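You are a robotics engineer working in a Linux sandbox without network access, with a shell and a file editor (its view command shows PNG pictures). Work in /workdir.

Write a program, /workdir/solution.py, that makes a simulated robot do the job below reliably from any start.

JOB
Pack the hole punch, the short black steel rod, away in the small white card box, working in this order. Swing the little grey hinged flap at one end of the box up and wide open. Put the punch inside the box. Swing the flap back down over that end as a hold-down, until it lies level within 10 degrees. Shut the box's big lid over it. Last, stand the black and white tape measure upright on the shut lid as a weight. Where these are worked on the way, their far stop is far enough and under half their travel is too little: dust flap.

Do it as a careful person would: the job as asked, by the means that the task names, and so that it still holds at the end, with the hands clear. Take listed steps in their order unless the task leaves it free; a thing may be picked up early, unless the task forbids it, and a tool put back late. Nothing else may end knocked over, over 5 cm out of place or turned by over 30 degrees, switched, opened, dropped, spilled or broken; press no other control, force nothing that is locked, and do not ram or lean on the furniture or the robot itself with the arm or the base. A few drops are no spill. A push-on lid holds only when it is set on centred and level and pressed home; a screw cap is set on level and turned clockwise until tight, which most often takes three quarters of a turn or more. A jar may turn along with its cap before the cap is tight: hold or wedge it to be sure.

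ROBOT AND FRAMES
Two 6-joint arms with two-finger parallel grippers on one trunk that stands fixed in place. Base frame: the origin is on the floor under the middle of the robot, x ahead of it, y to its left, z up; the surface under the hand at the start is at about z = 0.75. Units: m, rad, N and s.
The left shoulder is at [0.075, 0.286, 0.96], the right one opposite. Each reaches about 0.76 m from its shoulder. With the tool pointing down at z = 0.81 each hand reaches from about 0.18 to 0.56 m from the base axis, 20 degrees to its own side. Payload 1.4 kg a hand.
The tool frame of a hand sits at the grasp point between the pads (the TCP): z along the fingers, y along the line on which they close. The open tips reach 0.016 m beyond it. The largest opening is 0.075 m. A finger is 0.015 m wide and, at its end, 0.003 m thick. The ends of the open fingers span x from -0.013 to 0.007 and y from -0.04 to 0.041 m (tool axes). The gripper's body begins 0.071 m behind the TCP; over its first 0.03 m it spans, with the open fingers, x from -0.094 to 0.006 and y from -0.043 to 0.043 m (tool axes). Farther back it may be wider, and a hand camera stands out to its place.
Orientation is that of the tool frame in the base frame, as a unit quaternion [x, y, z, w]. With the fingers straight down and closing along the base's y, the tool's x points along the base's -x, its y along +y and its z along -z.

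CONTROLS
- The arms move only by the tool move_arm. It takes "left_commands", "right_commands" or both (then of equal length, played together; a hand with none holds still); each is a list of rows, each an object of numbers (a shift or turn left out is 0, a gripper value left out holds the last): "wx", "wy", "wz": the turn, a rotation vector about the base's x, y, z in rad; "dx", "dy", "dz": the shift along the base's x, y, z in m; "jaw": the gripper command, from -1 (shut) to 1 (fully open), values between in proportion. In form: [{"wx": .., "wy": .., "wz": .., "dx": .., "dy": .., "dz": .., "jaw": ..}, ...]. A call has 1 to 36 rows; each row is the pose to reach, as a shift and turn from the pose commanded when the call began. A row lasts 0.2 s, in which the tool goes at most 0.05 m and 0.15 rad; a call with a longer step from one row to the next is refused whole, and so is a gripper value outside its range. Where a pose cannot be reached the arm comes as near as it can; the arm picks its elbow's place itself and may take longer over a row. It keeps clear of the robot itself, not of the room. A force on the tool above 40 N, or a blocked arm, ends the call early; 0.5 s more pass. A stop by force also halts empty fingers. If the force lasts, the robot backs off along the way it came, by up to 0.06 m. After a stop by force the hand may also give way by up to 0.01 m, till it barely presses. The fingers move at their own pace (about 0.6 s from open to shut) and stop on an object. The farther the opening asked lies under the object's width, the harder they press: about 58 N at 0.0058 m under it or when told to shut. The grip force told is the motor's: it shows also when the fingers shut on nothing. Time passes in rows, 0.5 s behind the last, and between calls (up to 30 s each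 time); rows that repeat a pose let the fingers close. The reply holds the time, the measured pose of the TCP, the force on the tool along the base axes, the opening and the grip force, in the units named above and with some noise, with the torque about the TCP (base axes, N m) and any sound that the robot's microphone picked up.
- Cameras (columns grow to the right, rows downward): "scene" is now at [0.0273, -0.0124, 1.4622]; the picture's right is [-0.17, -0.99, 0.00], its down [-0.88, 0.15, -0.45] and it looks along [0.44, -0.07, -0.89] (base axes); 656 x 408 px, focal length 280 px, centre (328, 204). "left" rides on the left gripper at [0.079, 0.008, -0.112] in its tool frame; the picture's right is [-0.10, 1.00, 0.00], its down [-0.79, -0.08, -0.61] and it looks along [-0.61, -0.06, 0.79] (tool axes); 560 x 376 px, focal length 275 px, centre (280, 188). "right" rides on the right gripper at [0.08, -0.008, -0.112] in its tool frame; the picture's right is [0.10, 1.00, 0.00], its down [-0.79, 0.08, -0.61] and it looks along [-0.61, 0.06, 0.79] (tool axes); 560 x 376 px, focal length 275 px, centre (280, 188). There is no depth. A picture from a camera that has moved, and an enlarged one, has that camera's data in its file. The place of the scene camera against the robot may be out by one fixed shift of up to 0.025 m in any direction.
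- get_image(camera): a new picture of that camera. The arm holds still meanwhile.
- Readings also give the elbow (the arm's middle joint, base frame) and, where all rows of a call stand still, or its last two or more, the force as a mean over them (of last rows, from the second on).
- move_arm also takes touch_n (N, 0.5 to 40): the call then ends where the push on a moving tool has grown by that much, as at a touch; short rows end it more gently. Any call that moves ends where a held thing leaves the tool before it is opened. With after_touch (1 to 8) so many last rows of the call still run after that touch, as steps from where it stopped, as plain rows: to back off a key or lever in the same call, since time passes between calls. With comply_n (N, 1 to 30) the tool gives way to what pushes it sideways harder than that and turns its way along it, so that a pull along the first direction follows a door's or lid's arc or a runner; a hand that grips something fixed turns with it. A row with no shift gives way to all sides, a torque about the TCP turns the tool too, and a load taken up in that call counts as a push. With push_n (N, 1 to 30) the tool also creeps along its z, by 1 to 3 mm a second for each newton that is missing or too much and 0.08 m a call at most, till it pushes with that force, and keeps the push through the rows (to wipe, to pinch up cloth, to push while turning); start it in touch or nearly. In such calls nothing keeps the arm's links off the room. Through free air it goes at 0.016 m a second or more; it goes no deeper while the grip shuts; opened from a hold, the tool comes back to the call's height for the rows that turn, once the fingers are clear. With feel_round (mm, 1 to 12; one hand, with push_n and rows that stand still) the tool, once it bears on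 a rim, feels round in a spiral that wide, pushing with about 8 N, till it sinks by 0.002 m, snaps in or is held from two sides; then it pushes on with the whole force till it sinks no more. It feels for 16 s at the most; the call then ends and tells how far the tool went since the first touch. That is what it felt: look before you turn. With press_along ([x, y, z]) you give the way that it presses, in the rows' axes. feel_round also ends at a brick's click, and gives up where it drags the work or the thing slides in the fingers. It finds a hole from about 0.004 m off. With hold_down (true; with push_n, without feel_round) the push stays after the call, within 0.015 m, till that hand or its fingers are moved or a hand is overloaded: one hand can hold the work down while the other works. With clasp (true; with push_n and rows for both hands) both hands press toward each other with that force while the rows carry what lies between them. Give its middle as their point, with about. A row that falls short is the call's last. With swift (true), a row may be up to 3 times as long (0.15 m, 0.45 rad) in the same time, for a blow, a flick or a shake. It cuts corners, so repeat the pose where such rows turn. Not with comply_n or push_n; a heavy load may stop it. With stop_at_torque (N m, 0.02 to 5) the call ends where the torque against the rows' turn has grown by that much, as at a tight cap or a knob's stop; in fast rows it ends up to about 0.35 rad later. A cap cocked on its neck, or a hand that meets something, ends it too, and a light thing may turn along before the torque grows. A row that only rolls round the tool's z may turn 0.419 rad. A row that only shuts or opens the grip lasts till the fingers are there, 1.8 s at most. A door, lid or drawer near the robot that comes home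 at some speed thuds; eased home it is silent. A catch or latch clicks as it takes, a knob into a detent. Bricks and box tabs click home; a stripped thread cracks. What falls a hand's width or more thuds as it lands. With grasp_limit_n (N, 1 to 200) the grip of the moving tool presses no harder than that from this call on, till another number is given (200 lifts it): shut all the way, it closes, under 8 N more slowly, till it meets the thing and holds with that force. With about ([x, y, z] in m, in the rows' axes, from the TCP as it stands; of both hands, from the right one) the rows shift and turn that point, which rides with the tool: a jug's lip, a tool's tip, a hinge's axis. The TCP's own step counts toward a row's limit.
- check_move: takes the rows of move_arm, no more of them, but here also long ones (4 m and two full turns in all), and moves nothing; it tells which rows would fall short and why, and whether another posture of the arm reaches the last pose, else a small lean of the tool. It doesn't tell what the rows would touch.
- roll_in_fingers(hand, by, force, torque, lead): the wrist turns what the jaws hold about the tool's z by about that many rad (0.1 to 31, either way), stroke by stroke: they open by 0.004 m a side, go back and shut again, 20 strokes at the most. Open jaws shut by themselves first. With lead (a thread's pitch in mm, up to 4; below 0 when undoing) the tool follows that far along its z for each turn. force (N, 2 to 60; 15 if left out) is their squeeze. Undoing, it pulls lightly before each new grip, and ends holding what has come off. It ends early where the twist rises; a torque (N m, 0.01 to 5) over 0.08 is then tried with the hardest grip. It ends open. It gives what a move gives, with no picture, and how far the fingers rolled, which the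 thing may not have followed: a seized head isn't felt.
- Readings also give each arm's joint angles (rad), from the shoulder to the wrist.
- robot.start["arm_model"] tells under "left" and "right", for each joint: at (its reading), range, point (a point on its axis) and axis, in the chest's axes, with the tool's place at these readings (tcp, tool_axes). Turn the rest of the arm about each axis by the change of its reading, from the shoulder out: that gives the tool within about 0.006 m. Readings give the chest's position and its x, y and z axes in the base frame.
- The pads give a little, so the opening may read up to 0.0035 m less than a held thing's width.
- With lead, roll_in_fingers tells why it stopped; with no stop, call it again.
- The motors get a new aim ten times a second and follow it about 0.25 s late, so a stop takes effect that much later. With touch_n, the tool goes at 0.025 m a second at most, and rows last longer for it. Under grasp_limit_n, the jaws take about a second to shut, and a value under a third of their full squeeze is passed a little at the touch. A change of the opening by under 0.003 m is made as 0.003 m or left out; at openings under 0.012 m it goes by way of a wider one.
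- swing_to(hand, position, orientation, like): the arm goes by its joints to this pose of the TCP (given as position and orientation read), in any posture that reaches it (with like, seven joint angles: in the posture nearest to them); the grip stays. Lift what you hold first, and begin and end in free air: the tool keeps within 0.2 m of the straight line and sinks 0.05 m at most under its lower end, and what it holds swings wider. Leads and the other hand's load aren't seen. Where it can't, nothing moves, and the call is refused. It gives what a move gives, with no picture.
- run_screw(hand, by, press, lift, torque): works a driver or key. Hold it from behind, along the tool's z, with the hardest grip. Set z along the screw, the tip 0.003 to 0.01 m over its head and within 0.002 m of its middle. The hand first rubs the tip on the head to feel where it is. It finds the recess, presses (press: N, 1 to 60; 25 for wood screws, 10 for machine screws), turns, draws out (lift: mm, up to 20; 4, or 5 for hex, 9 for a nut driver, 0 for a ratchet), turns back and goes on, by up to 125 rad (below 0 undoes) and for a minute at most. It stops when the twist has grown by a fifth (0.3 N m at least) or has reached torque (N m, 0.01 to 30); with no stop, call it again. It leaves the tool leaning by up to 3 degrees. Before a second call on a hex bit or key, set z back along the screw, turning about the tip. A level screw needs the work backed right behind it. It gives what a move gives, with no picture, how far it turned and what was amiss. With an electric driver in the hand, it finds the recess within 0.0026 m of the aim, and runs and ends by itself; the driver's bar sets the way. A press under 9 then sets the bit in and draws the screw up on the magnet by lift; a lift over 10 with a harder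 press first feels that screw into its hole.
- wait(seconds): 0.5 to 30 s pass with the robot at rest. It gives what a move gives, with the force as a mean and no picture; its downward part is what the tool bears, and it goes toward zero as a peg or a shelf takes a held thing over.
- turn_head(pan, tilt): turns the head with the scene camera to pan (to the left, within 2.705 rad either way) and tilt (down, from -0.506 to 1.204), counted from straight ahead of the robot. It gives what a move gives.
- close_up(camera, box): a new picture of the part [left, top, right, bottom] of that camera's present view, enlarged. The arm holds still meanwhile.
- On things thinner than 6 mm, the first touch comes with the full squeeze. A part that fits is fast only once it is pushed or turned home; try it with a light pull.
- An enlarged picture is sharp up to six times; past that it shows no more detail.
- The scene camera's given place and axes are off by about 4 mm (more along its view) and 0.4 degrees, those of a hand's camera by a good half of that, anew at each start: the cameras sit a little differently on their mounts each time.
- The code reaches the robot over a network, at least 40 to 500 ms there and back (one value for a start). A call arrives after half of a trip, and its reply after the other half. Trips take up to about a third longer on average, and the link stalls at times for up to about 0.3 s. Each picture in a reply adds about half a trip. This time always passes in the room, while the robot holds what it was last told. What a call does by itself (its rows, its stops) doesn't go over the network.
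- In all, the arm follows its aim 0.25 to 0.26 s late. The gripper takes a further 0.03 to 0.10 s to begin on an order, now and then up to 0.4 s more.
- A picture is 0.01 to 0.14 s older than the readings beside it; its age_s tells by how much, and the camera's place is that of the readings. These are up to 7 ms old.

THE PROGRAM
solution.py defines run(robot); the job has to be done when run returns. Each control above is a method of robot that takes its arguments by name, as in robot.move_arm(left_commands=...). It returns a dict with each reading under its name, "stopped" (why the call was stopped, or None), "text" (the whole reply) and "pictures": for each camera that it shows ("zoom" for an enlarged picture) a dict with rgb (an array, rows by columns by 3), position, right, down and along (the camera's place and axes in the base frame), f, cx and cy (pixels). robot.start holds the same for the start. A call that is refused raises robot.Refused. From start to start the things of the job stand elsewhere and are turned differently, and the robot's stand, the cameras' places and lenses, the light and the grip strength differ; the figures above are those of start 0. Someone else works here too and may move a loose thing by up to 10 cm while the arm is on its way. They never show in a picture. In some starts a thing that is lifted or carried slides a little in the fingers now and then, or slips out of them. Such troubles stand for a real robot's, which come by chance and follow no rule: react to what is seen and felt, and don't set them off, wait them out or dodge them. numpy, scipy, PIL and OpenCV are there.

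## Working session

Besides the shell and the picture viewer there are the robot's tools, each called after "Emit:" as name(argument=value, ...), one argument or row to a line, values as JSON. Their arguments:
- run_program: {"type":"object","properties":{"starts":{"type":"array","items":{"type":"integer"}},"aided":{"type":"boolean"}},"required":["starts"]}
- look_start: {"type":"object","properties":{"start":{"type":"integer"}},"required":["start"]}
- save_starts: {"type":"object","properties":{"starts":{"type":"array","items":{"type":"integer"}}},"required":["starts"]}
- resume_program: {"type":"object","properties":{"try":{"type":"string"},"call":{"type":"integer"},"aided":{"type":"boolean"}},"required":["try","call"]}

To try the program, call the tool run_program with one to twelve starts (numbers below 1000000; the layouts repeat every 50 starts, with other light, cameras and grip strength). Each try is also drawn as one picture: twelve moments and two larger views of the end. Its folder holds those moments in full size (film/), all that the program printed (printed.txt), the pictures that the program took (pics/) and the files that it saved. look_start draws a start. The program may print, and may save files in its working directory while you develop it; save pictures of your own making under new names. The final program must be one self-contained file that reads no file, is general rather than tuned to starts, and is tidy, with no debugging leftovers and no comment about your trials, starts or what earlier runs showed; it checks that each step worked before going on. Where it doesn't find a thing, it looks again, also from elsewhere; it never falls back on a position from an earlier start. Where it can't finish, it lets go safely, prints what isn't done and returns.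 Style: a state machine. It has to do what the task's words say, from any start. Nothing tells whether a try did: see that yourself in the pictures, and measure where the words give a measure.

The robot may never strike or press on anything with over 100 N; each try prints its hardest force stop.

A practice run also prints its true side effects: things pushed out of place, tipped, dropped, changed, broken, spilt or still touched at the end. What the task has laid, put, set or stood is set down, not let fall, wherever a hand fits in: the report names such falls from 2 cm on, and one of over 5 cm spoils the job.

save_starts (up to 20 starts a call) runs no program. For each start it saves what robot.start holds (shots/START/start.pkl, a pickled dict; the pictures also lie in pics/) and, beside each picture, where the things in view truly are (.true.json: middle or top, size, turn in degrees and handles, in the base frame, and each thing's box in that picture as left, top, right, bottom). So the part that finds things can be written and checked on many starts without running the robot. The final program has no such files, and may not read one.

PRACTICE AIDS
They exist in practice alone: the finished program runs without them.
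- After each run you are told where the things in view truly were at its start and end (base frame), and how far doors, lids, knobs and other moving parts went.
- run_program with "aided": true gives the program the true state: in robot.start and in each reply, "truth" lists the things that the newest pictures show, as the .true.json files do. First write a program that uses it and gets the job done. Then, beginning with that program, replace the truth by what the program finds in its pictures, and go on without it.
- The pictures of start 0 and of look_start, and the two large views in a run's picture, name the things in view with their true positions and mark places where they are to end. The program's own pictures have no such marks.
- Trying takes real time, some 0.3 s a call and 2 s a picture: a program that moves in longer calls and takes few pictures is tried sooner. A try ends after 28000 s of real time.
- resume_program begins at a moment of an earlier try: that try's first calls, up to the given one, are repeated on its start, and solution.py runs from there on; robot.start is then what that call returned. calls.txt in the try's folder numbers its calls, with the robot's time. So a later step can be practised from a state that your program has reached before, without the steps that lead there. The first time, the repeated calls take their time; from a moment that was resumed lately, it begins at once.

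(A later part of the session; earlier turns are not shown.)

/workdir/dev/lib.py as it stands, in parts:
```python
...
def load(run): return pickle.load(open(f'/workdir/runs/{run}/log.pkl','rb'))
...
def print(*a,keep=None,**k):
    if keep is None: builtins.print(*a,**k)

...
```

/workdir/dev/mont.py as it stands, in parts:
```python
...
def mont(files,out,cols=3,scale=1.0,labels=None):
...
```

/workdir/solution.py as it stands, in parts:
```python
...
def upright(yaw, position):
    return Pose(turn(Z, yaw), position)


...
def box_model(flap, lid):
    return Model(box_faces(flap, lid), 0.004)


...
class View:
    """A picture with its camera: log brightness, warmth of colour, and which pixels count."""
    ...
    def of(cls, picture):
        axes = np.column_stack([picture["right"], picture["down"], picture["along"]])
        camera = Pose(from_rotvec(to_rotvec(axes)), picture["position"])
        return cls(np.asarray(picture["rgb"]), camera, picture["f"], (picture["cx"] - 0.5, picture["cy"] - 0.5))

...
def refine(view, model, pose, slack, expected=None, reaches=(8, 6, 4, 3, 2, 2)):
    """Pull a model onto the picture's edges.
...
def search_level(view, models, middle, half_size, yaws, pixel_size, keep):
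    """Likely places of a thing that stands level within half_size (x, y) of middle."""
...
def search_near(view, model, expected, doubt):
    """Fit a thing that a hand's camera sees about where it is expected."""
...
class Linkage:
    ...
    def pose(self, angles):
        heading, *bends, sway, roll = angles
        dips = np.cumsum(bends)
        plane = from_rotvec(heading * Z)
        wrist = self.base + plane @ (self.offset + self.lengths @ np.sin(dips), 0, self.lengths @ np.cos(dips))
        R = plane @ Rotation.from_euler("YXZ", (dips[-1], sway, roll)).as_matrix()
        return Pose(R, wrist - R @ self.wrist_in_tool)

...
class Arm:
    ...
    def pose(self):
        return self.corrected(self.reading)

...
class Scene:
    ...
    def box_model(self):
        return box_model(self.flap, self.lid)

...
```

Emit:
run_program(
  starts=[38,39,40,41,42,43,44,45,46,47,48,49],
  aided=false,
)

```text
start 38: the program ran to its end; ended at 312 s after 149 calls; force stops 0; side effects: none; picture: runs/026_start38/film.png
truly, at the start (base frame, m): dust flap middle [0.421, 0.0, 0.812], turned to -0.0 degrees (shut -5.0, open 130.0); hole punch middle [0.332, -0.227, 0.756], turned 0.0 degrees; small white box top [0.425, 0.054, 0.753], turned -96.0 degrees; box lid middle [0.489, 0.047, 0.86], turned to 110.0 degrees (shut 0.0, open 150.0); tape measure middle [0.423, 0.4, 0.783], turned 146.0 degrees; small box middle [0.425, 0.054, 0.781], turned -96.0 degrees; new wrist strap middle [0.5, -0.066, 0.752]; marking pen middle [0.263, 0.4, 0.755], turned -90.0 degrees; polish sponge middle [0.505, -0.34, 0.766]; ring tab middle [0.644, 0.21, 0.753], turned 10.0 degrees; leather blank middle [0.663, 0.176, 0.751], turned -90.0 degrees
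truly, at the end (base frame, m): dust flap middle [0.429, -0.005, 0.811], turned to -5.0 degrees (shut -5.0, open 130.0); box lid middle [0.424, 0.05, 0.813], turned to -0.0 degrees (shut 0.0, open 150.0); tape measure middle [0.432, 0.051, 0.849], turned -179.0 degrees; small box middle [0.431, 0.049, 0.781], turned -94.0 degrees; marking pen middle [0.263, 0.4, 0.755], turned -90.0 degrees; polish sponge middle [0.505, -0.34, 0.766]; strapless pouch middle [0.538, 0.508, 0.776], turned -87.0 degrees; pouch mouth middle [0.545, 0.508, 0.793], turned to -0.0 degrees (shut 0.0, open 26.0)
truly, parts that move: dust flap turns from -5 (shut) to 130 (open) degrees: -0 at the start, -5 to 125.7 on the way, -5 at the end; box lid turns from 0 (shut) to 150 (open) degrees: 110 at the start, -0 to 110.2 on the way, -0 at the end; pouch mouth turns from 0 (shut) to 26 (open) degrees: -0 at the start, -0 to -0 on the way, -0 at the end; strap end turns from -70 (shut) to 70 (open) degrees: 0 at the start, 0 to 0 on the way, -0 at the end; zip slider slides from 0 (shut) to 127 (open) mm: 0 at the start, 0 to 0 on the way, 0 at the end

start 39: the program ran to its end; ended at 321 s after 147 calls; force stops 0; side effects: none; picture: runs/026_start39/film.png
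truly, at the start (base frame, m): dust flap middle [0.416, -0.047, 0.812], turned to -0.0 degrees (shut -5.0, open 130.0); hole punch middle [0.382, -0.227, 0.756], turned 0.0 degrees; small white box top [0.383, -0.004, 0.753], turned -55.0 degrees; box lid middle [0.435, 0.033, 0.86], turned to 110.0 degrees (shut 0.0, open 150.0); tape measure middle [0.447, 0.181, 0.783], turned 140.0 degrees; small box middle [0.383, -0.004, 0.781], turned -55.0 degrees; wrist strap tab middle [0.55, 0.057, 0.753], turned -90.0 degrees; marking pen middle [0.313, 0.4, 0.755], turned -90.0 degrees; new wrist strap middle [0.55, -0.066, 0.752]; polish sponge middle [0.555, -0.34, 0.766]
truly, at the end (base frame, m): box lid middle [0.385, -0.016, 0.813], turned to -0.0 degrees (shut 0.0, open 150.0); tape measure middle [0.39, -0.011, 0.849], turned 180.0 degrees; small box middle [0.391, -0.012, 0.781], turned -55.0 degrees; marking pen middle [0.313, 0.4, 0.755], turned -90.0 degrees; polish sponge middle [0.555, -0.34, 0.766]
truly, parts that move: dust flap turns from -5 (shut) to 130 (open) degrees: -0 at the start, -5 to 130 on the way, -5 at the end; box lid turns from 0 (shut) to 150 (open) degrees: 110 at the start, -0 to 110.1 on the way, -0 at the end; strap end turns from -70 (shut) to 70 (open) degrees: -0 at the start, -0 to -0 on the way, 0 at the end; strap end turns from -70 (shut) to 70 (open) degrees: 0 at the start, 0 to 0 on the way, 0 at the end; strap end turns from -70 (shut) to 70 (open) degrees: -0 at the start, -0 to -0 on the way, -0 at the end; pouch mouth turns from 0 (shut) to 26 (open) degrees: -0 at the start, -0 to -0 on the way, -0 at the end

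start 40: the program ran to its end; ended at 399 s after 175 calls; force stops 0; side effects: none; picture: runs/026_start40/film.png
truly, at the start (base frame, m): dust flap middle [0.523, -0.025, 0.812], turned to -0.0 degrees (shut -5.0, open 130.0); hole punch middle [0.432, -0.228, 0.756], turned 0.0 degrees; small white box top [0.474, -0.003, 0.753], turned -26.0 degrees; box lid middle [0.503, 0.054, 0.86], turned to 110.0 degrees (shut 0.0, open 150.0); tape measure middle [0.432, 0.263, 0.783], turned 127.0 degrees; small box middle [0.474, -0.003, 0.781], turned -26.0 degrees; marking pen middle [0.363, 0.4, 0.755], turned -90.0 degrees; wrist strap tab middle [0.6, 0.057, 0.753], turned -90.0 degrees; new wrist strap middle [0.6, -0.066, 0.752]; polish sponge middle [0.605, -0.34, 0.766]
truly, at the end (base frame, m): box lid middle [0.483, -0.015, 0.813], turned to -0.0 degrees (shut 0.0, open 150.0); tape measure middle [0.493, -0.012, 0.849], turned 180.0 degrees; small box middle [0.486, -0.009, 0.781], turned -25.0 degrees; marking pen middle [0.363, 0.4, 0.755], turned -90.0 degrees
truly, parts that move: dust flap turns from -5 (shut) to 130 (open) degrees: -0 at the start, -5 to 130 on the way, -5 at the end; box lid turns from 0 (shut) to 150 (open) degrees: 110 at the start, -0 to 110.3 on the way, -0 at the end; strap end turns from -70 (shut) to 70 (open) degrees: -0 at the start, -0 to -0 on the way, 0 at the end; strap end turns from -70 (shut) to 70 (open) degrees: 0 at the start, 0 to 0 on the way, 0 at the end; strap end turns from -70 (shut) to 70 (open) degrees: -0 at the start, -0 to -0 on the way, -0 at the end; pouch mouth turns from 0 (shut) to 26 (open) degrees: -0 at the start, -0 to -0 on the way, -0 at the end
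RETURN_FLAP: the right arm stopped: stopped in row 5 (right hand): the held thing left the tool; the commanded pose is now the measured one

start 41: the program ran to its end; ended at 321 s after 142 calls; force stops 0; side effects: none; picture: runs/026_start41/film.png
truly, at the start (base frame, m): dust flap middle [0.37, -0.039, 0.812], turned to -0.0 degrees (shut -5.0, open 130.0); hole punch middle [0.332, -0.227, 0.756], turned 0.0 degrees; small white box top [0.394, 0.01, 0.753], turned -118.0 degrees; box lid middle [0.45, -0.021, 0.86], turned to 110.0 degrees (shut 0.0, open 150.0); tape measure middle [0.448, 0.148, 0.783], turned -164.0 degrees; small box middle [0.394, 0.01, 0.781], turned -118.0 degrees; wrist strap tab middle [0.5, 0.057, 0.753], turned -90.0 degrees; new wrist strap middle [0.5, -0.066, 0.752]; marking pen middle [0.263, 0.4, 0.755], turned -90.0 degrees; polish sponge middle [0.505, -0.34, 0.766]; ring tab middle [0.644, 0.21, 0.753], turned 10.0 degrees; leather blank middle [0.663, 0.176, 0.751], turned -90.0 degrees; polish tin middle [0.6, -0.36, 0.759], turned -90.0 degrees
truly, at the end (base frame, m): dust flap middle [0.369, -0.05, 0.811], turned to -5.0 degrees (shut -5.0, open 130.0); box lid middle [0.385, 0.003, 0.813], turned to -0.0 degrees (shut 0.0, open 150.0); tape measure middle [0.391, -0.002, 0.849], turned -179.0 degrees; small box middle [0.391, -0.001, 0.781], turned -117.0 degrees; marking pen middle [0.263, 0.4, 0.755], turned -90.0 degrees; polish sponge middle [0.505, -0.34, 0.766]; strapless pouch middle [0.538, 0.508, 0.776], turned -87.0 degrees; pouch mouth middle [0.545, 0.508, 0.793], turned to -0.0 degrees (shut 0.0, open 26.0)
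truly, parts that move: dust flap turns from -5 (shut) to 130 (open) degrees: -0 at the start, -5 to 130 on the way, -5 at the end; box lid turns from 0 (shut) to 150 (open) degrees: 110 at the start, -0 to 110.1 on the way, -0 at the end; pouch mouth turns from 0 (shut) to 26 (open) degrees: -0 at the start, -0 to -0 on the way, -0 at the end; strap end turns from -70 (shut) to 70 (open) degrees: 0 at the start, 0 to 0 on the way, 0 at the end

start 42: the program ran to its end; ended at 299 s after 148 calls; force stops 0; side effects: none; picture: runs/026_start42/film.png
truly, at the start (base frame, m): dust flap middle [0.389, -0.007, 0.812], turned to -0.0 degrees (shut -5.0, open 130.0); hole punch middle [0.382, -0.227, 0.756], turned 0.0 degrees; small white box top [0.405, 0.045, 0.753], turned -109.0 degrees; box lid middle [0.466, 0.024, 0.86], turned to 110.0 degrees (shut 0.0, open 150.0); tape measure middle [0.436, 0.345, 0.783], turned -77.0 degrees; small box middle [0.405, 0.045, 0.781], turned -109.0 degrees; marking pen middle [0.313, 0.4, 0.755], turned -90.0 degrees; new wrist strap middle [0.55, -0.066, 0.752]; polish sponge middle [0.555, -0.34, 0.766]
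truly, at the end (base frame, m): dust flap middle [0.315, 0.023, 0.811], turned to -5.0 degrees (shut -5.0, open 130.0); box lid middle [0.325, 0.077, 0.813], turned to -0.0 degrees (shut 0.0, open 150.0); tape measure middle [0.333, 0.079, 0.849], turned 1.0 degrees; small box middle [0.331, 0.075, 0.781], turned -110.0 degrees; marking pen middle [0.313, 0.4, 0.755], turned -90.0 degrees; polish sponge middle [0.555, -0.34, 0.766]
truly, parts that move: dust flap turns from -5 (shut) to 130 (open) degrees: -0 at the start, -5 to 127.3 on the way, -5 at the end; box lid turns from 0 (shut) to 150 (open) degrees: 110 at the start, -0 to 110.5 on the way, -0 at the end; pouch mouth turns from 0 (shut) to 26 (open) degrees: -0 at the start, -0 to -0 on the way, -0 at the end; strap end turns from -70 (shut) to 70 (open) degrees: 0 at the start, 0 to 0 on the way, 0 at the end

start 43: the program ran to its end; ended at 267 s after 147 calls; force stops 0; side effects: none; picture: runs/026_start43/film.png
truly, at the start (base frame, m): dust flap middle [0.366, -0.027, 0.812], turned to -0.0 degrees (shut -5.0, open 130.0); hole punch middle [0.332, -0.177, 0.756], turned 0.0 degrees; small white box top [0.39, 0.022, 0.753], turned -118.0 degrees; box lid middle [0.446, -0.009, 0.86], turned to 110.0 degrees (shut 0.0, open 150.0); tape measure middle [0.445, 0.361, 0.783], turned 85.0 degrees; small box middle [0.39, 0.022, 0.781], turned -118.0 degrees; wrist strap tab middle [0.5, 0.107, 0.753], turned -90.0 degrees; strap end middle [0.5, 0.074, 0.752], turned to 0.0 degrees (shut -70.0, open 70.0); new wrist strap middle [0.5, -0.016, 0.752]; marking pen middle [0.263, 0.45, 0.755], turned -90.0 degrees; polish sponge middle [0.505, -0.29, 0.766]; ring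 tab middle [0.644, 0.26, 0.753], turned 10.0 degrees
truly, at the end (base frame, m): dust flap middle [0.374, -0.025, 0.811], turned to -5.0 degrees (shut -5.0, open 130.0); box lid middle [0.39, 0.028, 0.813], turned to -0.0 degrees (shut 0.0, open 150.0); tape measure middle [0.398, 0.024, 0.849], turned 0.0 degrees; small box middle [0.396, 0.025, 0.781], turned -116.0 degrees; marking pen middle [0.263, 0.45, 0.755], turned -90.0 degrees; polish sponge middle [0.505, -0.29, 0.766]; strapless pouch middle [0.538, 0.558, 0.776], turned -87.0 degrees; pouch mouth middle [0.545, 0.558, 0.793], turned to -0.0 degrees (shut 0.0, open 26.0)
truly, parts that move: dust flap turns from -5 (shut) to 130 (open) degrees: -0 at the start, -5 to 130 on the way, -5 at the end; box lid turns from 0 (shut) to 150 (open) degrees: 110 at the start, -0 to 110.1 on the way, -0 at the end; strap end turns from -70 (shut) to 70 (open) degrees: 0 at the start, 0 to 0 on the way, -0 at the end; pouch mouth turns from 0 (shut) to 26 (open) degrees: -0 at the start, -0 to -0 on the way, -0 at the end; strap end turns from -70 (shut) to 70 (open) degrees: 0 at the start, 0 to 0 on the way, 0 at the end; strap end turns from -70 (shut) to 70 (open) degrees: -0 at the start, -0 to -0 on the way, -0 at the end; zip slider slides from 0 (shut) to 127 (open) mm: 0 at the start, 0 to 0 on the way, 0 at the end

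start 44: the program ran to its end; ended at 317 s after 150 calls; force stops 0; side effects: none; picture: runs/026_start44/film.png
truly, at the start (base frame, m): dust flap middle [0.502, 0.052, 0.812], turned to -0.0 degrees (shut -5.0, open 130.0); hole punch middle [0.432, -0.228, 0.756], turned 0.0 degrees; small white box top [0.467, 0.093, 0.753], turned -52.0 degrees; box lid middle [0.517, 0.133, 0.86], turned to 110.0 degrees (shut 0.0, open 150.0); tape measure middle [0.481, 0.285, 0.783], turned 66.0 degrees; small box middle [0.467, 0.093, 0.781], turned -52.0 degrees; marking pen middle [0.363, 0.4, 0.755], turned -90.0 degrees; wrist strap tab middle [0.6, 0.057, 0.753], turned -90.0 degrees; strap end middle [0.6, 0.024, 0.752], turned to 0.0 degrees (shut -70.0, open 70.0); new wrist strap middle [0.6, -0.066, 0.752]
truly, at the end (base frame, m): small white box top [0.476, 0.087, 0.753], turned -52.0 degrees; box lid middle [0.471, 0.083, 0.813], turned to -0.0 degrees (shut 0.0, open 150.0); tape measure middle [0.477, 0.089, 0.849], turned 75.0 degrees; small box middle [0.476, 0.087, 0.781], turned -52.0 degrees; marking pen middle [0.363, 0.4, 0.755], turned -90.0 degrees
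truly, parts that move: dust flap turns from -5 (shut) to 130 (open) degrees: -0 at the start, -5 to 122.8 on the way, -5 at the end; box lid turns from 0 (shut) to 150 (open) degrees: 110 at the start, -0 to 110.2 on the way, -0 at the end; strap end turns from -70 (shut) to 70 (open) degrees: 0 at the start, 0 to 0 on the way, 0 at the end; strap end turns from -70 (shut) to 70 (open) degrees: 0 at the start, 0 to 0 on the way, 0 at the end; strap end turns from -70 (shut) to 70 (open) degrees: -0 at the start, -0 to -0 on the way, -0 at the end; pouch mouth turns from 0 (shut) to 26 (open) degrees: -0 at the start, -0 to -0 on the way, -0 at the end

start 45: the program ran to its end; ended at 301 s after 152 calls; force stops 0; side effects: none; picture: runs/026_start45/film.png
truly, at the start (base frame, m): dust flap middle [0.444, -0.071, 0.812], turned to -0.0 degrees (shut -5.0, open 130.0); hole punch middle [0.382, -0.277, 0.756], turned 0.0 degrees; small white box top [0.432, -0.018, 0.753], turned -80.0 degrees; box lid middle [0.495, -0.007, 0.86], turned to 110.0 degrees (shut 0.0, open 150.0); tape measure middle [0.449, 0.152, 0.783], turned 122.0 degrees; small box middle [0.432, -0.018, 0.781], turned -80.0 degrees; new wrist strap middle [0.55, -0.116, 0.752]; marking pen middle [0.313, 0.35, 0.755], turned -90.0 degrees; polish sponge middle [0.555, -0.39, 0.766]
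truly, at the end (base frame, m): box lid middle [0.427, -0.023, 0.813], turned to -0.0 degrees (shut 0.0, open 150.0); tape measure middle [0.429, -0.022, 0.849], turned -119.0 degrees; small box middle [0.434, -0.022, 0.781], turned -79.0 degrees; marking pen middle [0.313, 0.35, 0.755], turned -90.0 degrees; polish sponge middle [0.555, -0.39, 0.766]
truly, parts that move: dust flap turns from -5 (shut) to 130 (open) degrees: -0 at the start, -4.9 to 126.1 on the way, -4.9 at the end; box lid turns from 0 (shut) to 150 (open) degrees: 110 at the start, -0 to 110.1 on the way, -0 at the end; strap end turns from -70 (shut) to 70 (open) degrees: 0 at the start, 0 to 0 on the way, 0 at the end; pouch mouth turns from 0 (shut) to 26 (open) degrees: -0 at the start, -0 to -0 on the way, -0 at the end

start 46: the program ran to its end; ended at 316 s after 170 calls; force stops 0; side effects: none; picture: runs/026_start46/film.png
truly, at the start (base frame, m): dust flap middle [0.385, 0.058, 0.812], turned to -0.0 degrees (shut -5.0, open 130.0); hole punch middle [0.382, -0.177, 0.756], turned 0.0 degrees; small white box top [0.38, 0.112, 0.753], turned -87.0 degrees; box lid middle [0.444, 0.115, 0.86], turned to 110.0 degrees (shut 0.0, open 150.0); tape measure middle [0.407, 0.218, 0.783], turned 2.0 degrees; small box middle [0.38, 0.112, 0.781], turned -87.0 degrees; marking pen middle [0.313, 0.45, 0.755], turned -90.0 degrees; strap end middle [0.55, 0.074, 0.752], turned to 0.0 degrees (shut -70.0, open 70.0); new wrist strap middle [0.55, -0.016, 0.752]; polish sponge middle [0.555, -0.29, 0.766]; ring tab middle [0.694, 0.26, 0.753], turned 10.0 degrees
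truly, at the end (base frame, m): dust flap middle [0.391, 0.048, 0.811], turned to -5.0 degrees (shut -5.0, open 130.0); box lid middle [0.381, 0.102, 0.813], turned to -0.0 degrees (shut 0.0, open 150.0); tape measure middle [0.397, 0.102, 0.849], turned -3.0 degrees; small box middle [0.388, 0.102, 0.781], turned -90.0 degrees; marking pen middle [0.313, 0.45, 0.755], turned -90.0 degrees; polish sponge middle [0.555, -0.29, 0.766]
truly, parts that move: dust flap turns from -5 (shut) to 130 (open) degrees: -0 at the start, -5 to 130 on the way, -5 at the end; box lid turns from 0 (shut) to 150 (open) degrees: 110 at the start, -0 to 110.1 on the way, -0 at the end; strap end turns from -70 (shut) to 70 (open) degrees: 0 at the start, 0 to 0 on the way, 0 at the end; pouch mouth turns from 0 (shut) to 26 (open) degrees: -0 at the start, -0 to -0 on the way, -0 at the end

start 47: the program ran to its end; ended at 299 s after 139 calls; force stops 0; side effects: none; picture: runs/026_start47/film.png
truly, at the start (base frame, m): dust flap middle [0.398, -0.012, 0.812], turned to -0.0 degrees (shut -5.0, open 130.0); hole punch middle [0.382, -0.277, 0.756], turned 0.0 degrees; small white box top [0.449, 0.007, 0.753], turned -162.0 degrees; box lid middle [0.469, -0.054, 0.86], turned to 110.0 degrees (shut 0.0, open 150.0); tape measure middle [0.477, 0.184, 0.783], turned 53.0 degrees; small box middle [0.449, 0.007, 0.781], turned -162.0 degrees; marking pen middle [0.313, 0.35, 0.755], turned -90.0 degrees; new wrist strap middle [0.55, -0.116, 0.752]; polish sponge middle [0.555, -0.39, 0.766]
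truly, at the end (base frame, m): dust flap middle [0.383, -0.021, 0.811], turned to -5.0 degrees (shut -5.0, open 130.0); box lid middle [0.43, 0.007, 0.813], turned to -0.0 degrees (shut 0.0, open 150.0); tape measure middle [0.436, -0.003, 0.849], turned 60.0 degrees; small box middle [0.433, 0.0, 0.781], turned -160.0 degrees; marking pen middle [0.313, 0.35, 0.755], turned -90.0 degrees; polish sponge middle [0.555, -0.39, 0.766]; strapless pouch middle [0.588, 0.458, 0.776], turned -87.0 degrees
truly, parts that move: dust flap turns from -5 (shut) to 130 (open) degrees: -0 at the start, -5 to 126.9 on the way, -5 at the end; box lid turns from 0 (shut) to 150 (open) degrees: 110 at the start, -0 to 110.1 on the way, -0 at the end; pouch mouth turns from 0 (shut) to 26 (open) degrees: -0 at the start, -0 to -0 on the way, -0 at the end; strap end turns from -70 (shut) to 70 (open) degrees: 0 at the start, 0 to 0 on the way, 0 at the end

start 48: the program ran to its end; ended at 284 s after 155 calls; force stops 0; side effects: none; picture: runs/026_start48/film.png
truly, at the start (base frame, m): dust flap middle [0.48, -0.052, 0.812], turned to -0.0 degrees (shut -5.0, open 130.0); hole punch middle [0.432, -0.228, 0.756], turned 0.0 degrees; small white box top [0.436, -0.02, 0.753], turned -38.0 degrees; box lid middle [0.476, 0.03, 0.86], turned to 110.0 degrees (shut 0.0, open 150.0); tape measure middle [0.479, 0.261, 0.783], turned -72.0 degrees; small box middle [0.436, -0.02, 0.781], turned -38.0 degrees; new wrist strap middle [0.6, -0.066, 0.752]; marking pen middle [0.363, 0.4, 0.755], turned -90.0 degrees; polish sponge middle [0.605, -0.34, 0.766]
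truly, at the end (base frame, m): box lid middle [0.494, -0.078, 0.813], turned to -0.0 degrees (shut 0.0, open 150.0); tape measure middle [0.502, -0.079, 0.849], turned -15.0 degrees; small box middle [0.497, -0.071, 0.781], turned -27.0 degrees; marking pen middle [0.363, 0.4, 0.755], turned -90.0 degrees
truly, parts that move: dust flap turns from -5 (shut) to 130 (open) degrees: -0 at the start, -5 to 121.5 on the way, -5 at the end; box lid turns from 0 (shut) to 150 (open) degrees: 110 at the start, -0 to 110.3 on the way, -0 at the end; strap end turns from -70 (shut) to 70 (open) degrees: -0 at the start, -0 to -0 on the way, 0 at the end; strap end turns from -70 (shut) to 70 (open) degrees: 0 at the start, 0 to 0 on the way, 0 at the end; strap end turns from -70 (shut) to 70 (open) degrees: -0 at the start, -0 to -0 on the way, -0 at the end; pouch mouth turns from 0 (shut) to 26 (open) degrees: -0 at the start, -0 to -0 on the way, -0 at the end

start 49: the program ran to its end; ended at 274 s after 144 calls; force stops 0; side effects: none; picture: runs/026_start49/film.png
truly, at the start (base frame, m): dust flap middle [0.391, 0.065, 0.812], turned to -0.0 degrees (shut -5.0, open 130.0); hole punch middle [0.382, -0.227, 0.756], turned 0.0 degrees; small white box top [0.387, 0.119, 0.753], turned -88.0 degrees; box lid middle [0.451, 0.122, 0.86], turned to 110.0 degrees (shut 0.0, open 150.0); tape measure middle [0.379, 0.252, 0.783], turned 94.0 degrees; small box middle [0.387, 0.119, 0.781], turned -88.0 degrees; marking pen middle [0.313, 0.4, 0.755], turned -90.0 degrees; new wrist strap middle [0.55, -0.066, 0.752]; wrist strap tab middle [0.55, 0.057, 0.753], turned -90.0 degrees; strap end middle [0.55, 0.024, 0.752], turned to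 0.0 degrees (shut -70.0, open 70.0)
truly, at the end (base frame, m): dust flap middle [0.387, 0.056, 0.811], turned to -5.0 degrees (shut -5.0, open 130.0); box lid middle [0.372, 0.109, 0.813], turned to -0.0 degrees (shut 0.0, open 150.0); tape measure middle [0.381, 0.111, 0.849], turned 1.0 degrees; small box middle [0.379, 0.11, 0.781], turned -83.0 degrees; marking pen middle [0.313, 0.4, 0.755], turned -90.0 degrees; polish sponge middle [0.555, -0.34, 0.766]
truly, parts that move: dust flap turns from -5 (shut) to 130 (open) degrees: -0 at the start, -5 to 130 on the way, -5 at the end; box lid turns from 0 (shut) to 150 (open) degrees: 110 at the start, -0 to 110.1 on the way, -0 at the end; strap end turns from -70 (shut) to 70 (open) degrees: 0 at the start, 0 to 0 on the way, 0 at the end; pouch mouth turns from 0 (shut) to 26 (open) degrees: -0 at the start, -0 to -0 on the way, -0 at the end
```

```bash
cd /workdir && ls runs/026_start42 runs/026_start42/film; ls runs/026_start42/pics | grep png | tr '\n' ' '; echo; sed -n 1,200p runs/026_start42/calls.txt | cut -c1-130 | head -100; cat dev/mont.py
```

```text
runs/026_start42:
calls.txt
film
film.png
pics
printed.txt
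solution.py

runs/026_start42/film:
00_0s.png
01_16s.png
02_36s.png
03_61s.png
04_80s.png
05_101s.png
06_120s.png
07_146s.png
08_177s.png
09_225s.png
10_268s.png
11_299s.png
000_left.png 000_right.png 000_scene.png 005_scene.png 006_zoom.png 008_zoom.png 009_scene.png 010_zoom.png 013_left.png 015_left.png 018_left.png 024_zoom.png 025_scene.png 026_zoom.png 027_zoom.png 030_left.png 032_left.png 045_zoom.png 046_zoom.png 047_scene.png 048_zoom.png 051_right.png 053_right.png 074_right.png 076_right.png 096_right.png 098_zoom.png 099_zoom.png 102_left.png 104_left.png 115_zoom.png 116_zoom.png 119_left.png 121_left.png 128_zoom.png 129_zoom.png 132_left.png 134_left.png 142_zoom.png 143_zoom.png 146_left.png 148_left.png 158_left.png 160_left.png 176_zoom.png 177_zoom.png 
1 2.9 s move_arm
2 5.2 s move_arm
3 6.8 s turn_head
4 7.1 s get_image
5 16.1 s close_up
6 17.6 s close_up
7 18.4 s get_image
8 21.4 s close_up
9 26.1 s move_arm
10 26.4 s get_image
11 30.6 s move_arm
12 30.9 s get_image
13 36.4 s move_arm
14 36.7 s get_image
15 39.4 s move_arm
16 44.8 s move_arm
17 50.0 s move_arm
18 50.3 s close_up
19 51.8 s get_image
20 54.2 s close_up
21 55.9 s close_up
22 60.7 s move_arm
23 61.0 s get_image
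24 64.8 s move_arm
25 65.1 s get_image
26 67.7 s move_arm
27 68.7 s move_arm
28 71.0 s move_arm
29 72.8 s move_arm
30 77.7 s move_arm
31 79.9 s move_arm
32 81.4 s move_arm
33 86.3 s move_arm
34 86.7 s close_up
35 88.4 s close_up
36 89.1 s get_image
37 89.7 s close_up
38 101.0 s move_arm
39 101.4 s get_image
40 104.4 s move_arm
41 104.7 s get_image
42 107.2 s move_arm
43 108.2 s move_arm
44 109.3 s move_arm
45 110.4 s move_arm
46 111.4 s move_arm
47 112.5 s move_arm
48 113.5 s move_arm
49 114.6 s move_arm
50 115.6 s move_arm
51 116.7 s move_arm
52 117.8 s move_arm
53 118.8 s move_arm
54 120.0 s move_arm
55 121.9 s move_arm
56 123.2 s move_arm
57 128.8 s move_arm
58 129.2 s get_image
59 131.6 s move_arm
60 132.0 s get_image
61 134.4 s move_arm
62 135.5 s move_arm
63 138.8 s move_arm
64 139.8 s move_arm
65 140.8 s move_arm
66 141.9 s move_arm
67 143.0 s move_arm
68 144.0 s move_arm
69 145.1 s move_arm
70 146.1 s move_arm
71 147.2 s move_arm
72 148.2 s move_arm
73 149.3 s move_arm
74 150.5 s move_arm
75 152.4 s move_arm
76 155.0 s move_arm
77 155.4 s get_image
78 159.8 s move_arm
79 160.2 s close_up
80 161.8 s close_up
81 166.8 s move_arm
82 167.1 s get_image
83 170.4 s move_arm
84 170.7 s get_image
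85 173.1 s move_arm
86 175.4 s move_arm
87 177.2 s move_arm
88 182.9 s move_arm
89 184.3 s move_arm
90 186.2 s move_arm
91 187.6 s move_arm
92 192.1 s move_arm
93 192.4 s close_up
94 193.8 s close_up
95 199.1 s move_arm
96 199.5 s get_image
97 203.7 s move_arm
98 204.1 s get_image
99 206.7 s move_arm
100 207.7 s move_arm
import sys,cv2,numpy as np
def mont(files,out,cols=3,scale=1.0,labels=None):
    ims=[cv2.imread(f) if isinstance(f,str) else f for f in files]
    ims=[cv2.resize(i,None,fx=scale,fy=scale,interpolation=cv2.INTER_AREA if scale<1 else cv2.INTER_CUBIC) for i in ims]
    h=max(i.shape[0] for i in ims); w=max(i.shape[1] for i in ims)
    rows=(len(ims)+cols-1)//cols
    M=np.zeros((rows*h,cols*w,3),np.uint8)
    for k,i in enumerate(ims):
        i=i.copy()
        l=labels[k] if labels else (files[k][-34:] if isinstance(files[k],str) else str(k))
        cv2.putText(i,l,(3,12),0,0.4,(0,255,255),1)
        M[k//cols*h:k//cols*h+i.shape[0],k%cols*w:k%cols*w+i.shape[1]]=i
    cv2.imwrite(out,M)
if __name__=='__main__':
    mont(sys.argv[4:],sys.argv[1],int(sys.argv[2]),float(sys.argv[3]))
```

View /workdir/runs/026_start42/film.png

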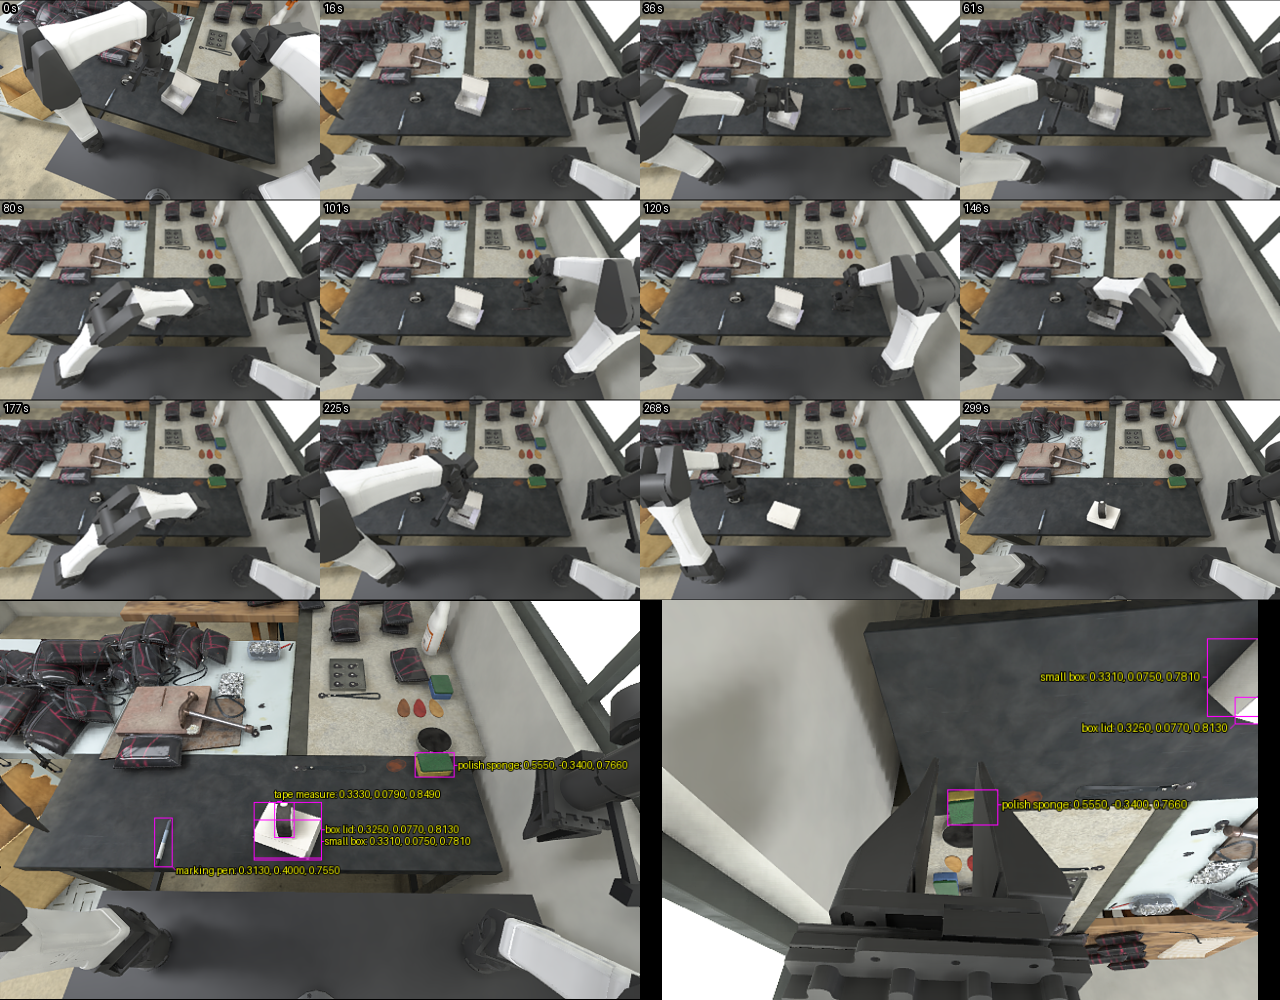

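```bash
cd /workdir/dev && cat > inbox.py <<'EOF'
import sys,glob,os,re
from mont import mont
import cv2
# the last hand pictures that see into the box: after laying the punch, and the head's close-up before the lid is shut
pre=sys.argv[1]
A=[];B=[];L=[]
for d in sorted(glob.glob(f'../runs/{pre}_start*'),key=lambda s:int(s.split('start')[-1])):
    fs=sorted(glob.glob(d+'/pics/*.png'))
    n=[(int(os.path.basename(f)[:3]),os.path.basename(f)[4:-4],f) for f in fs]
    cand=[k for k in range(1,len(n)-1) if n[k][1] in('left','right') and n[k-1][1]==n[k][1] and n[k][0]-n[k-1][0]>10 and n[k+1][1]=='zoom']
    k=cand[-1] if cand else None
    print(d,[n[c][0] for c in cand])
    if k is None: continue
    A.append(n[k][2]);L.append(d.split('_')[-1]+' #%d'%n[k][0])
mont(A,'inbox_%s.png'%pre,4,0.72,L)
EOF
python3 inbox.py 026; ls ../runs/026_start48/pics | grep png | tr '\n' ' '; python3 mont.py m42.png 4 0.7 ../runs/026_start42/pics/{009_scene,013_left,015_left,018_left}.png $(ls ../runs/026_start48/pics/*.png | sed -n '7p;9,11p')
```

```text
../runs/026_start38 [94]
../runs/026_start39 [97]
../runs/026_start40 [106]
../runs/026_start41 [92]
../runs/026_start42 [96]
../runs/026_start43 [91]
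../runs/026_start44 [96]
../runs/026_start45 [90]
../runs/026_start46 [93]
../runs/026_start47 [88]
../runs/026_start48 [95]
../runs/026_start49 [91]
000_left.png 000_right.png 000_scene.png 005_scene.png 006_zoom.png 008_zoom.png 009_scene.png 010_zoom.png 013_left.png 016_left.png 019_left.png 022_left.png 030_zoom.png 031_zoom.png 032_zoom.png 035_right.png 038_right.png 050_zoom.png 051_zoom.png 052_scene.png 053_zoom.png 056_right.png 058_right.png 077_right.png 079_right.png 095_right.png 098_zoom.png 099_zoom.png 101_right.png 104_right.png 106_right.png 109_right.png 122_zoom.png 123_zoom.png 125_right.png 128_right.png 134_zoom.png 135_zoom.png 137_left.png 140_left.png 142_left.png 150_zoom.png 151_zoom.png 153_left.png 156_left.png 168_left.png 170_left.png 186_zoom.png 187_zoom.png 
```

View /workdir/dev/inbox_026.png

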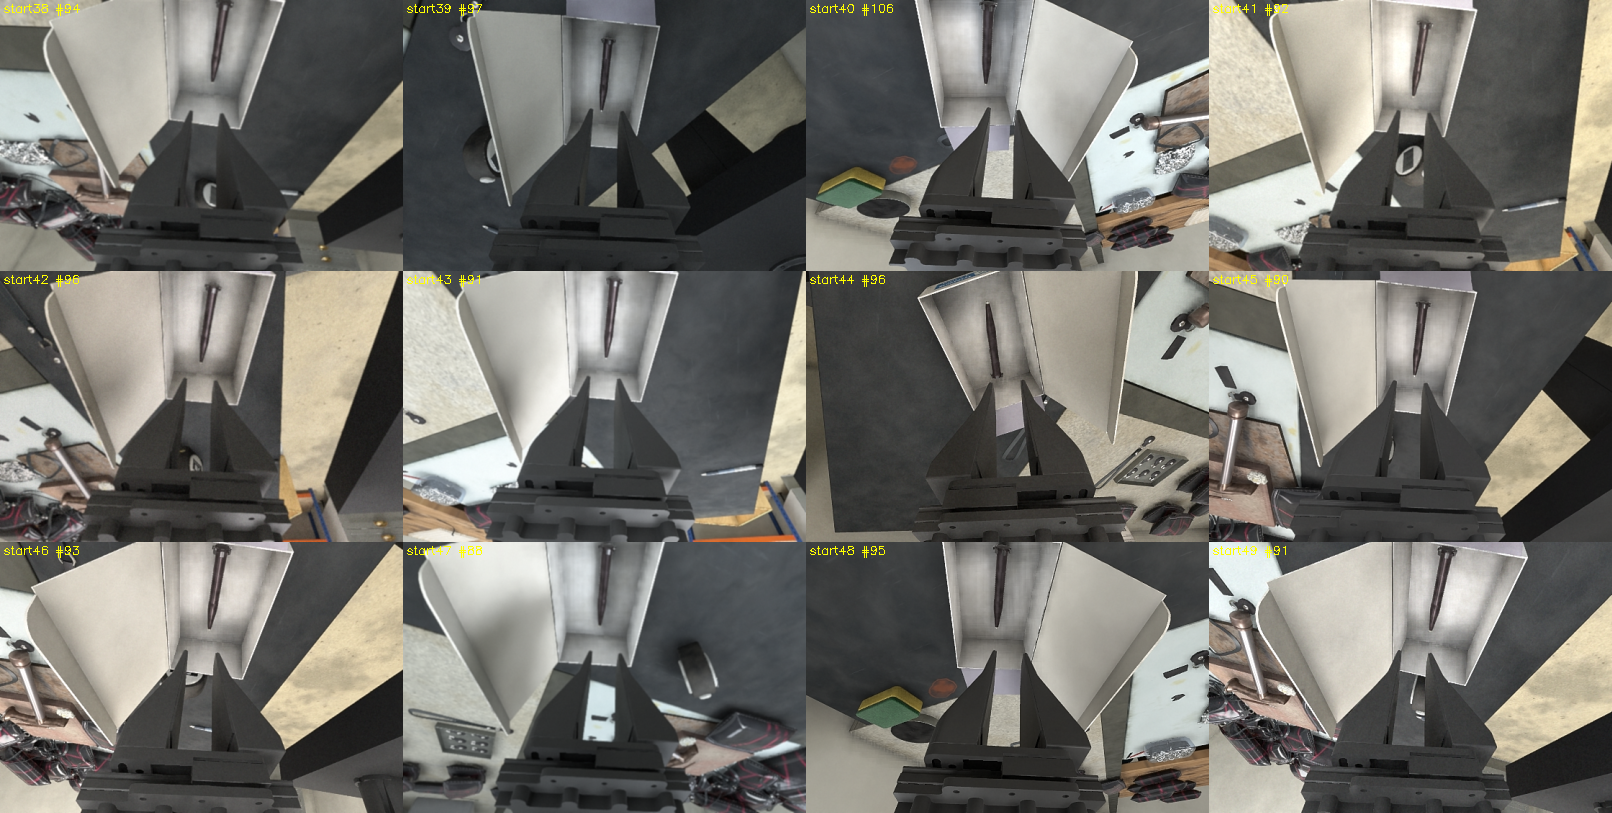

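View /workdir/dev/m42.png

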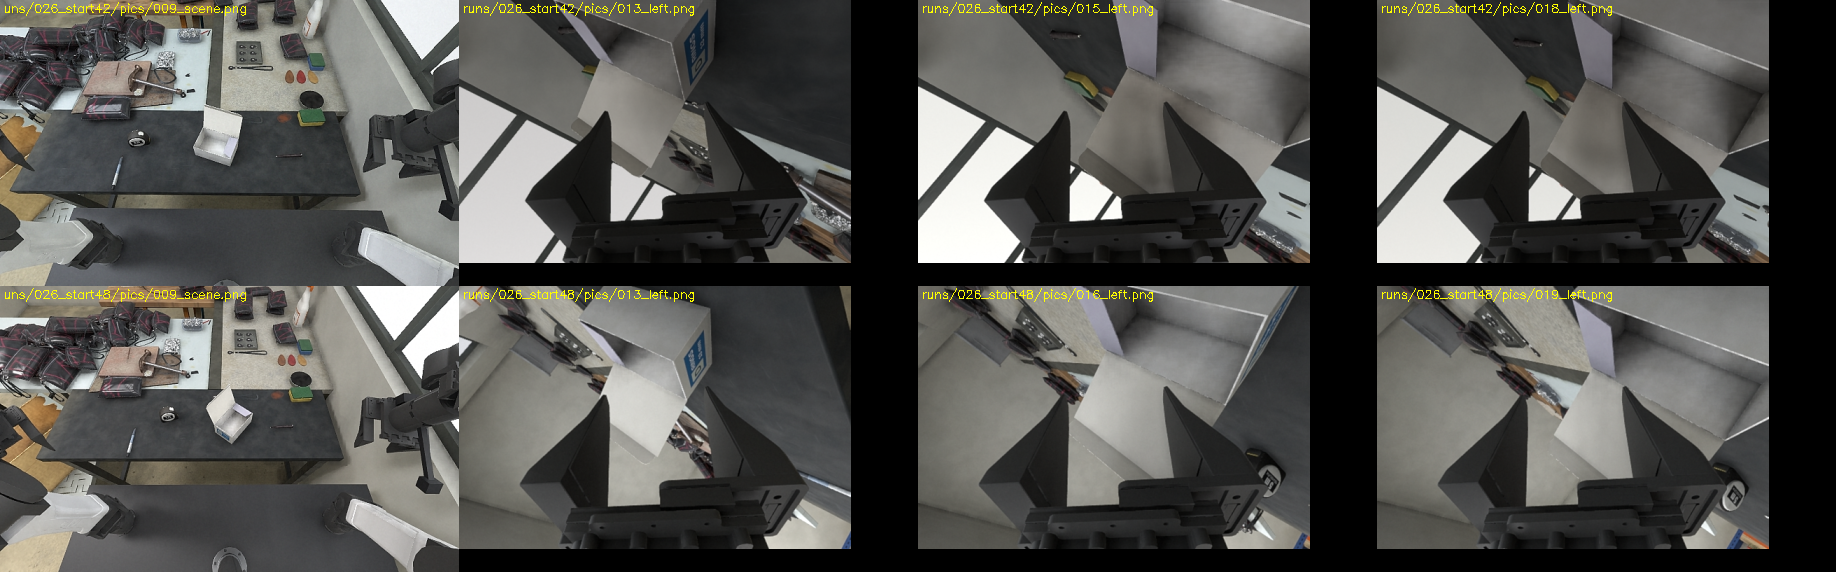

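```bash
cd /workdir/dev && cat ../runs/026_start42/pics/013_left.json | head -c 700; echo; cat > where.py <<'EOF'
import sys,glob,json,os
sys.path.insert(0,'/workdir')
import numpy as np,cv2
import solution as S
def view(f):
    j=json.load(open(f[:-4]+'.json'))
    j=dict(j); j['rgb']=cv2.imread(f)[...,::-1].copy()
    return S.View.of(j)
run=sys.argv[1]; x,y,yaw=map(float,sys.argv[2:5]); n=int(sys.argv[5])
for f in sorted(glob.glob(f'../runs/{run}/pics/*.png'))[3:n]:
    v=view(f)
    if 'scene' in f: continue
    m=S.box_model(None,110)
    try:
        g=S.search_level(v,[m],np.array([x,y,0.75]),(0.12,0.12),yaw+np.arange(-24,25,6),0.002,6) if 'zoom' in f else None
        if g: fit=max((S.refine(v,*k,(0.04,0.04,0.02,0.3,0.3,20)) for k in g),key=lambda t:t.evidence)
        else:
            fit=max((S.search_near(v,m,S.upright(yaw,(x+a,y+b,0.75)),S.FIRST_SIGHT) for a,b in eval(sys.argv[6])),key=lambda t:t.evidence)
        print(os.path.basename(f),np.round(fit.pose.p,3),round(fit.pose.yaw),round(fit.score,2))
    except Exception as e: print(os.path.basename(f),'-',e)
EOF
python3 where.py 026_start42 0.405 0.045 -109 14 "[(0,0),(-0.04,0.015),(-0.075,0.03)]"; echo; python3 where.py 026_start48 0.436 -0.02 -38 15 "[(0,0),(0.03,-0.025),(0.06,-0.05)]"
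```

```text
{"position": [0.253, 0.2457, 0.8878], "right": [0.4691, 0.665, -0.5811], "down": [0.4529, 0.3837, 0.8047], "along": [0.7581, -0.6407, -0.1211], "f": 275.1, "cx": 280.0, "cy": 188.0, "age_s": 0.046}
006_zoom.png [0.401 0.049 0.766] -110 0.94
008_zoom.png [0.401 0.049 0.766] -110 0.98
010_zoom.png [0.527 0.007 0.75 ] -85 0.0
013_left.png [0.353 0.061 0.755] -107 0.8
015_left.png [0.329 0.068 0.753] -109 0.62
018_left.png [0.328 0.069 0.753] -109 0.67
024_zoom.png [0.325 0.078 0.767] -110 0.98
026_zoom.png [0.325 0.078 0.768] -110 0.98

006_zoom.png [ 0.446 -0.017  0.764] -38 0.95
008_zoom.png [ 0.448 -0.017  0.762] -38 0.94
010_zoom.png [ 0.558 -0.058  0.75 ] -20 0.0
013_left.png [ 0.446 -0.041  0.757] -34 0.77
016_left.png [ 0.485 -0.079  0.758] -26 0.68
019_left.png [ 0.482 -0.081  0.757] -26 0.64
022_left.png [ 0.483 -0.081  0.758] -27 0.64
030_zoom.png [ 0.497 -0.066  0.764] -28 0.94
031_zoom.png [ 0.497 -0.066  0.764] -28 0.94
032_zoom.png [ 0.497 -0.066  0.763] -28 0.95
```

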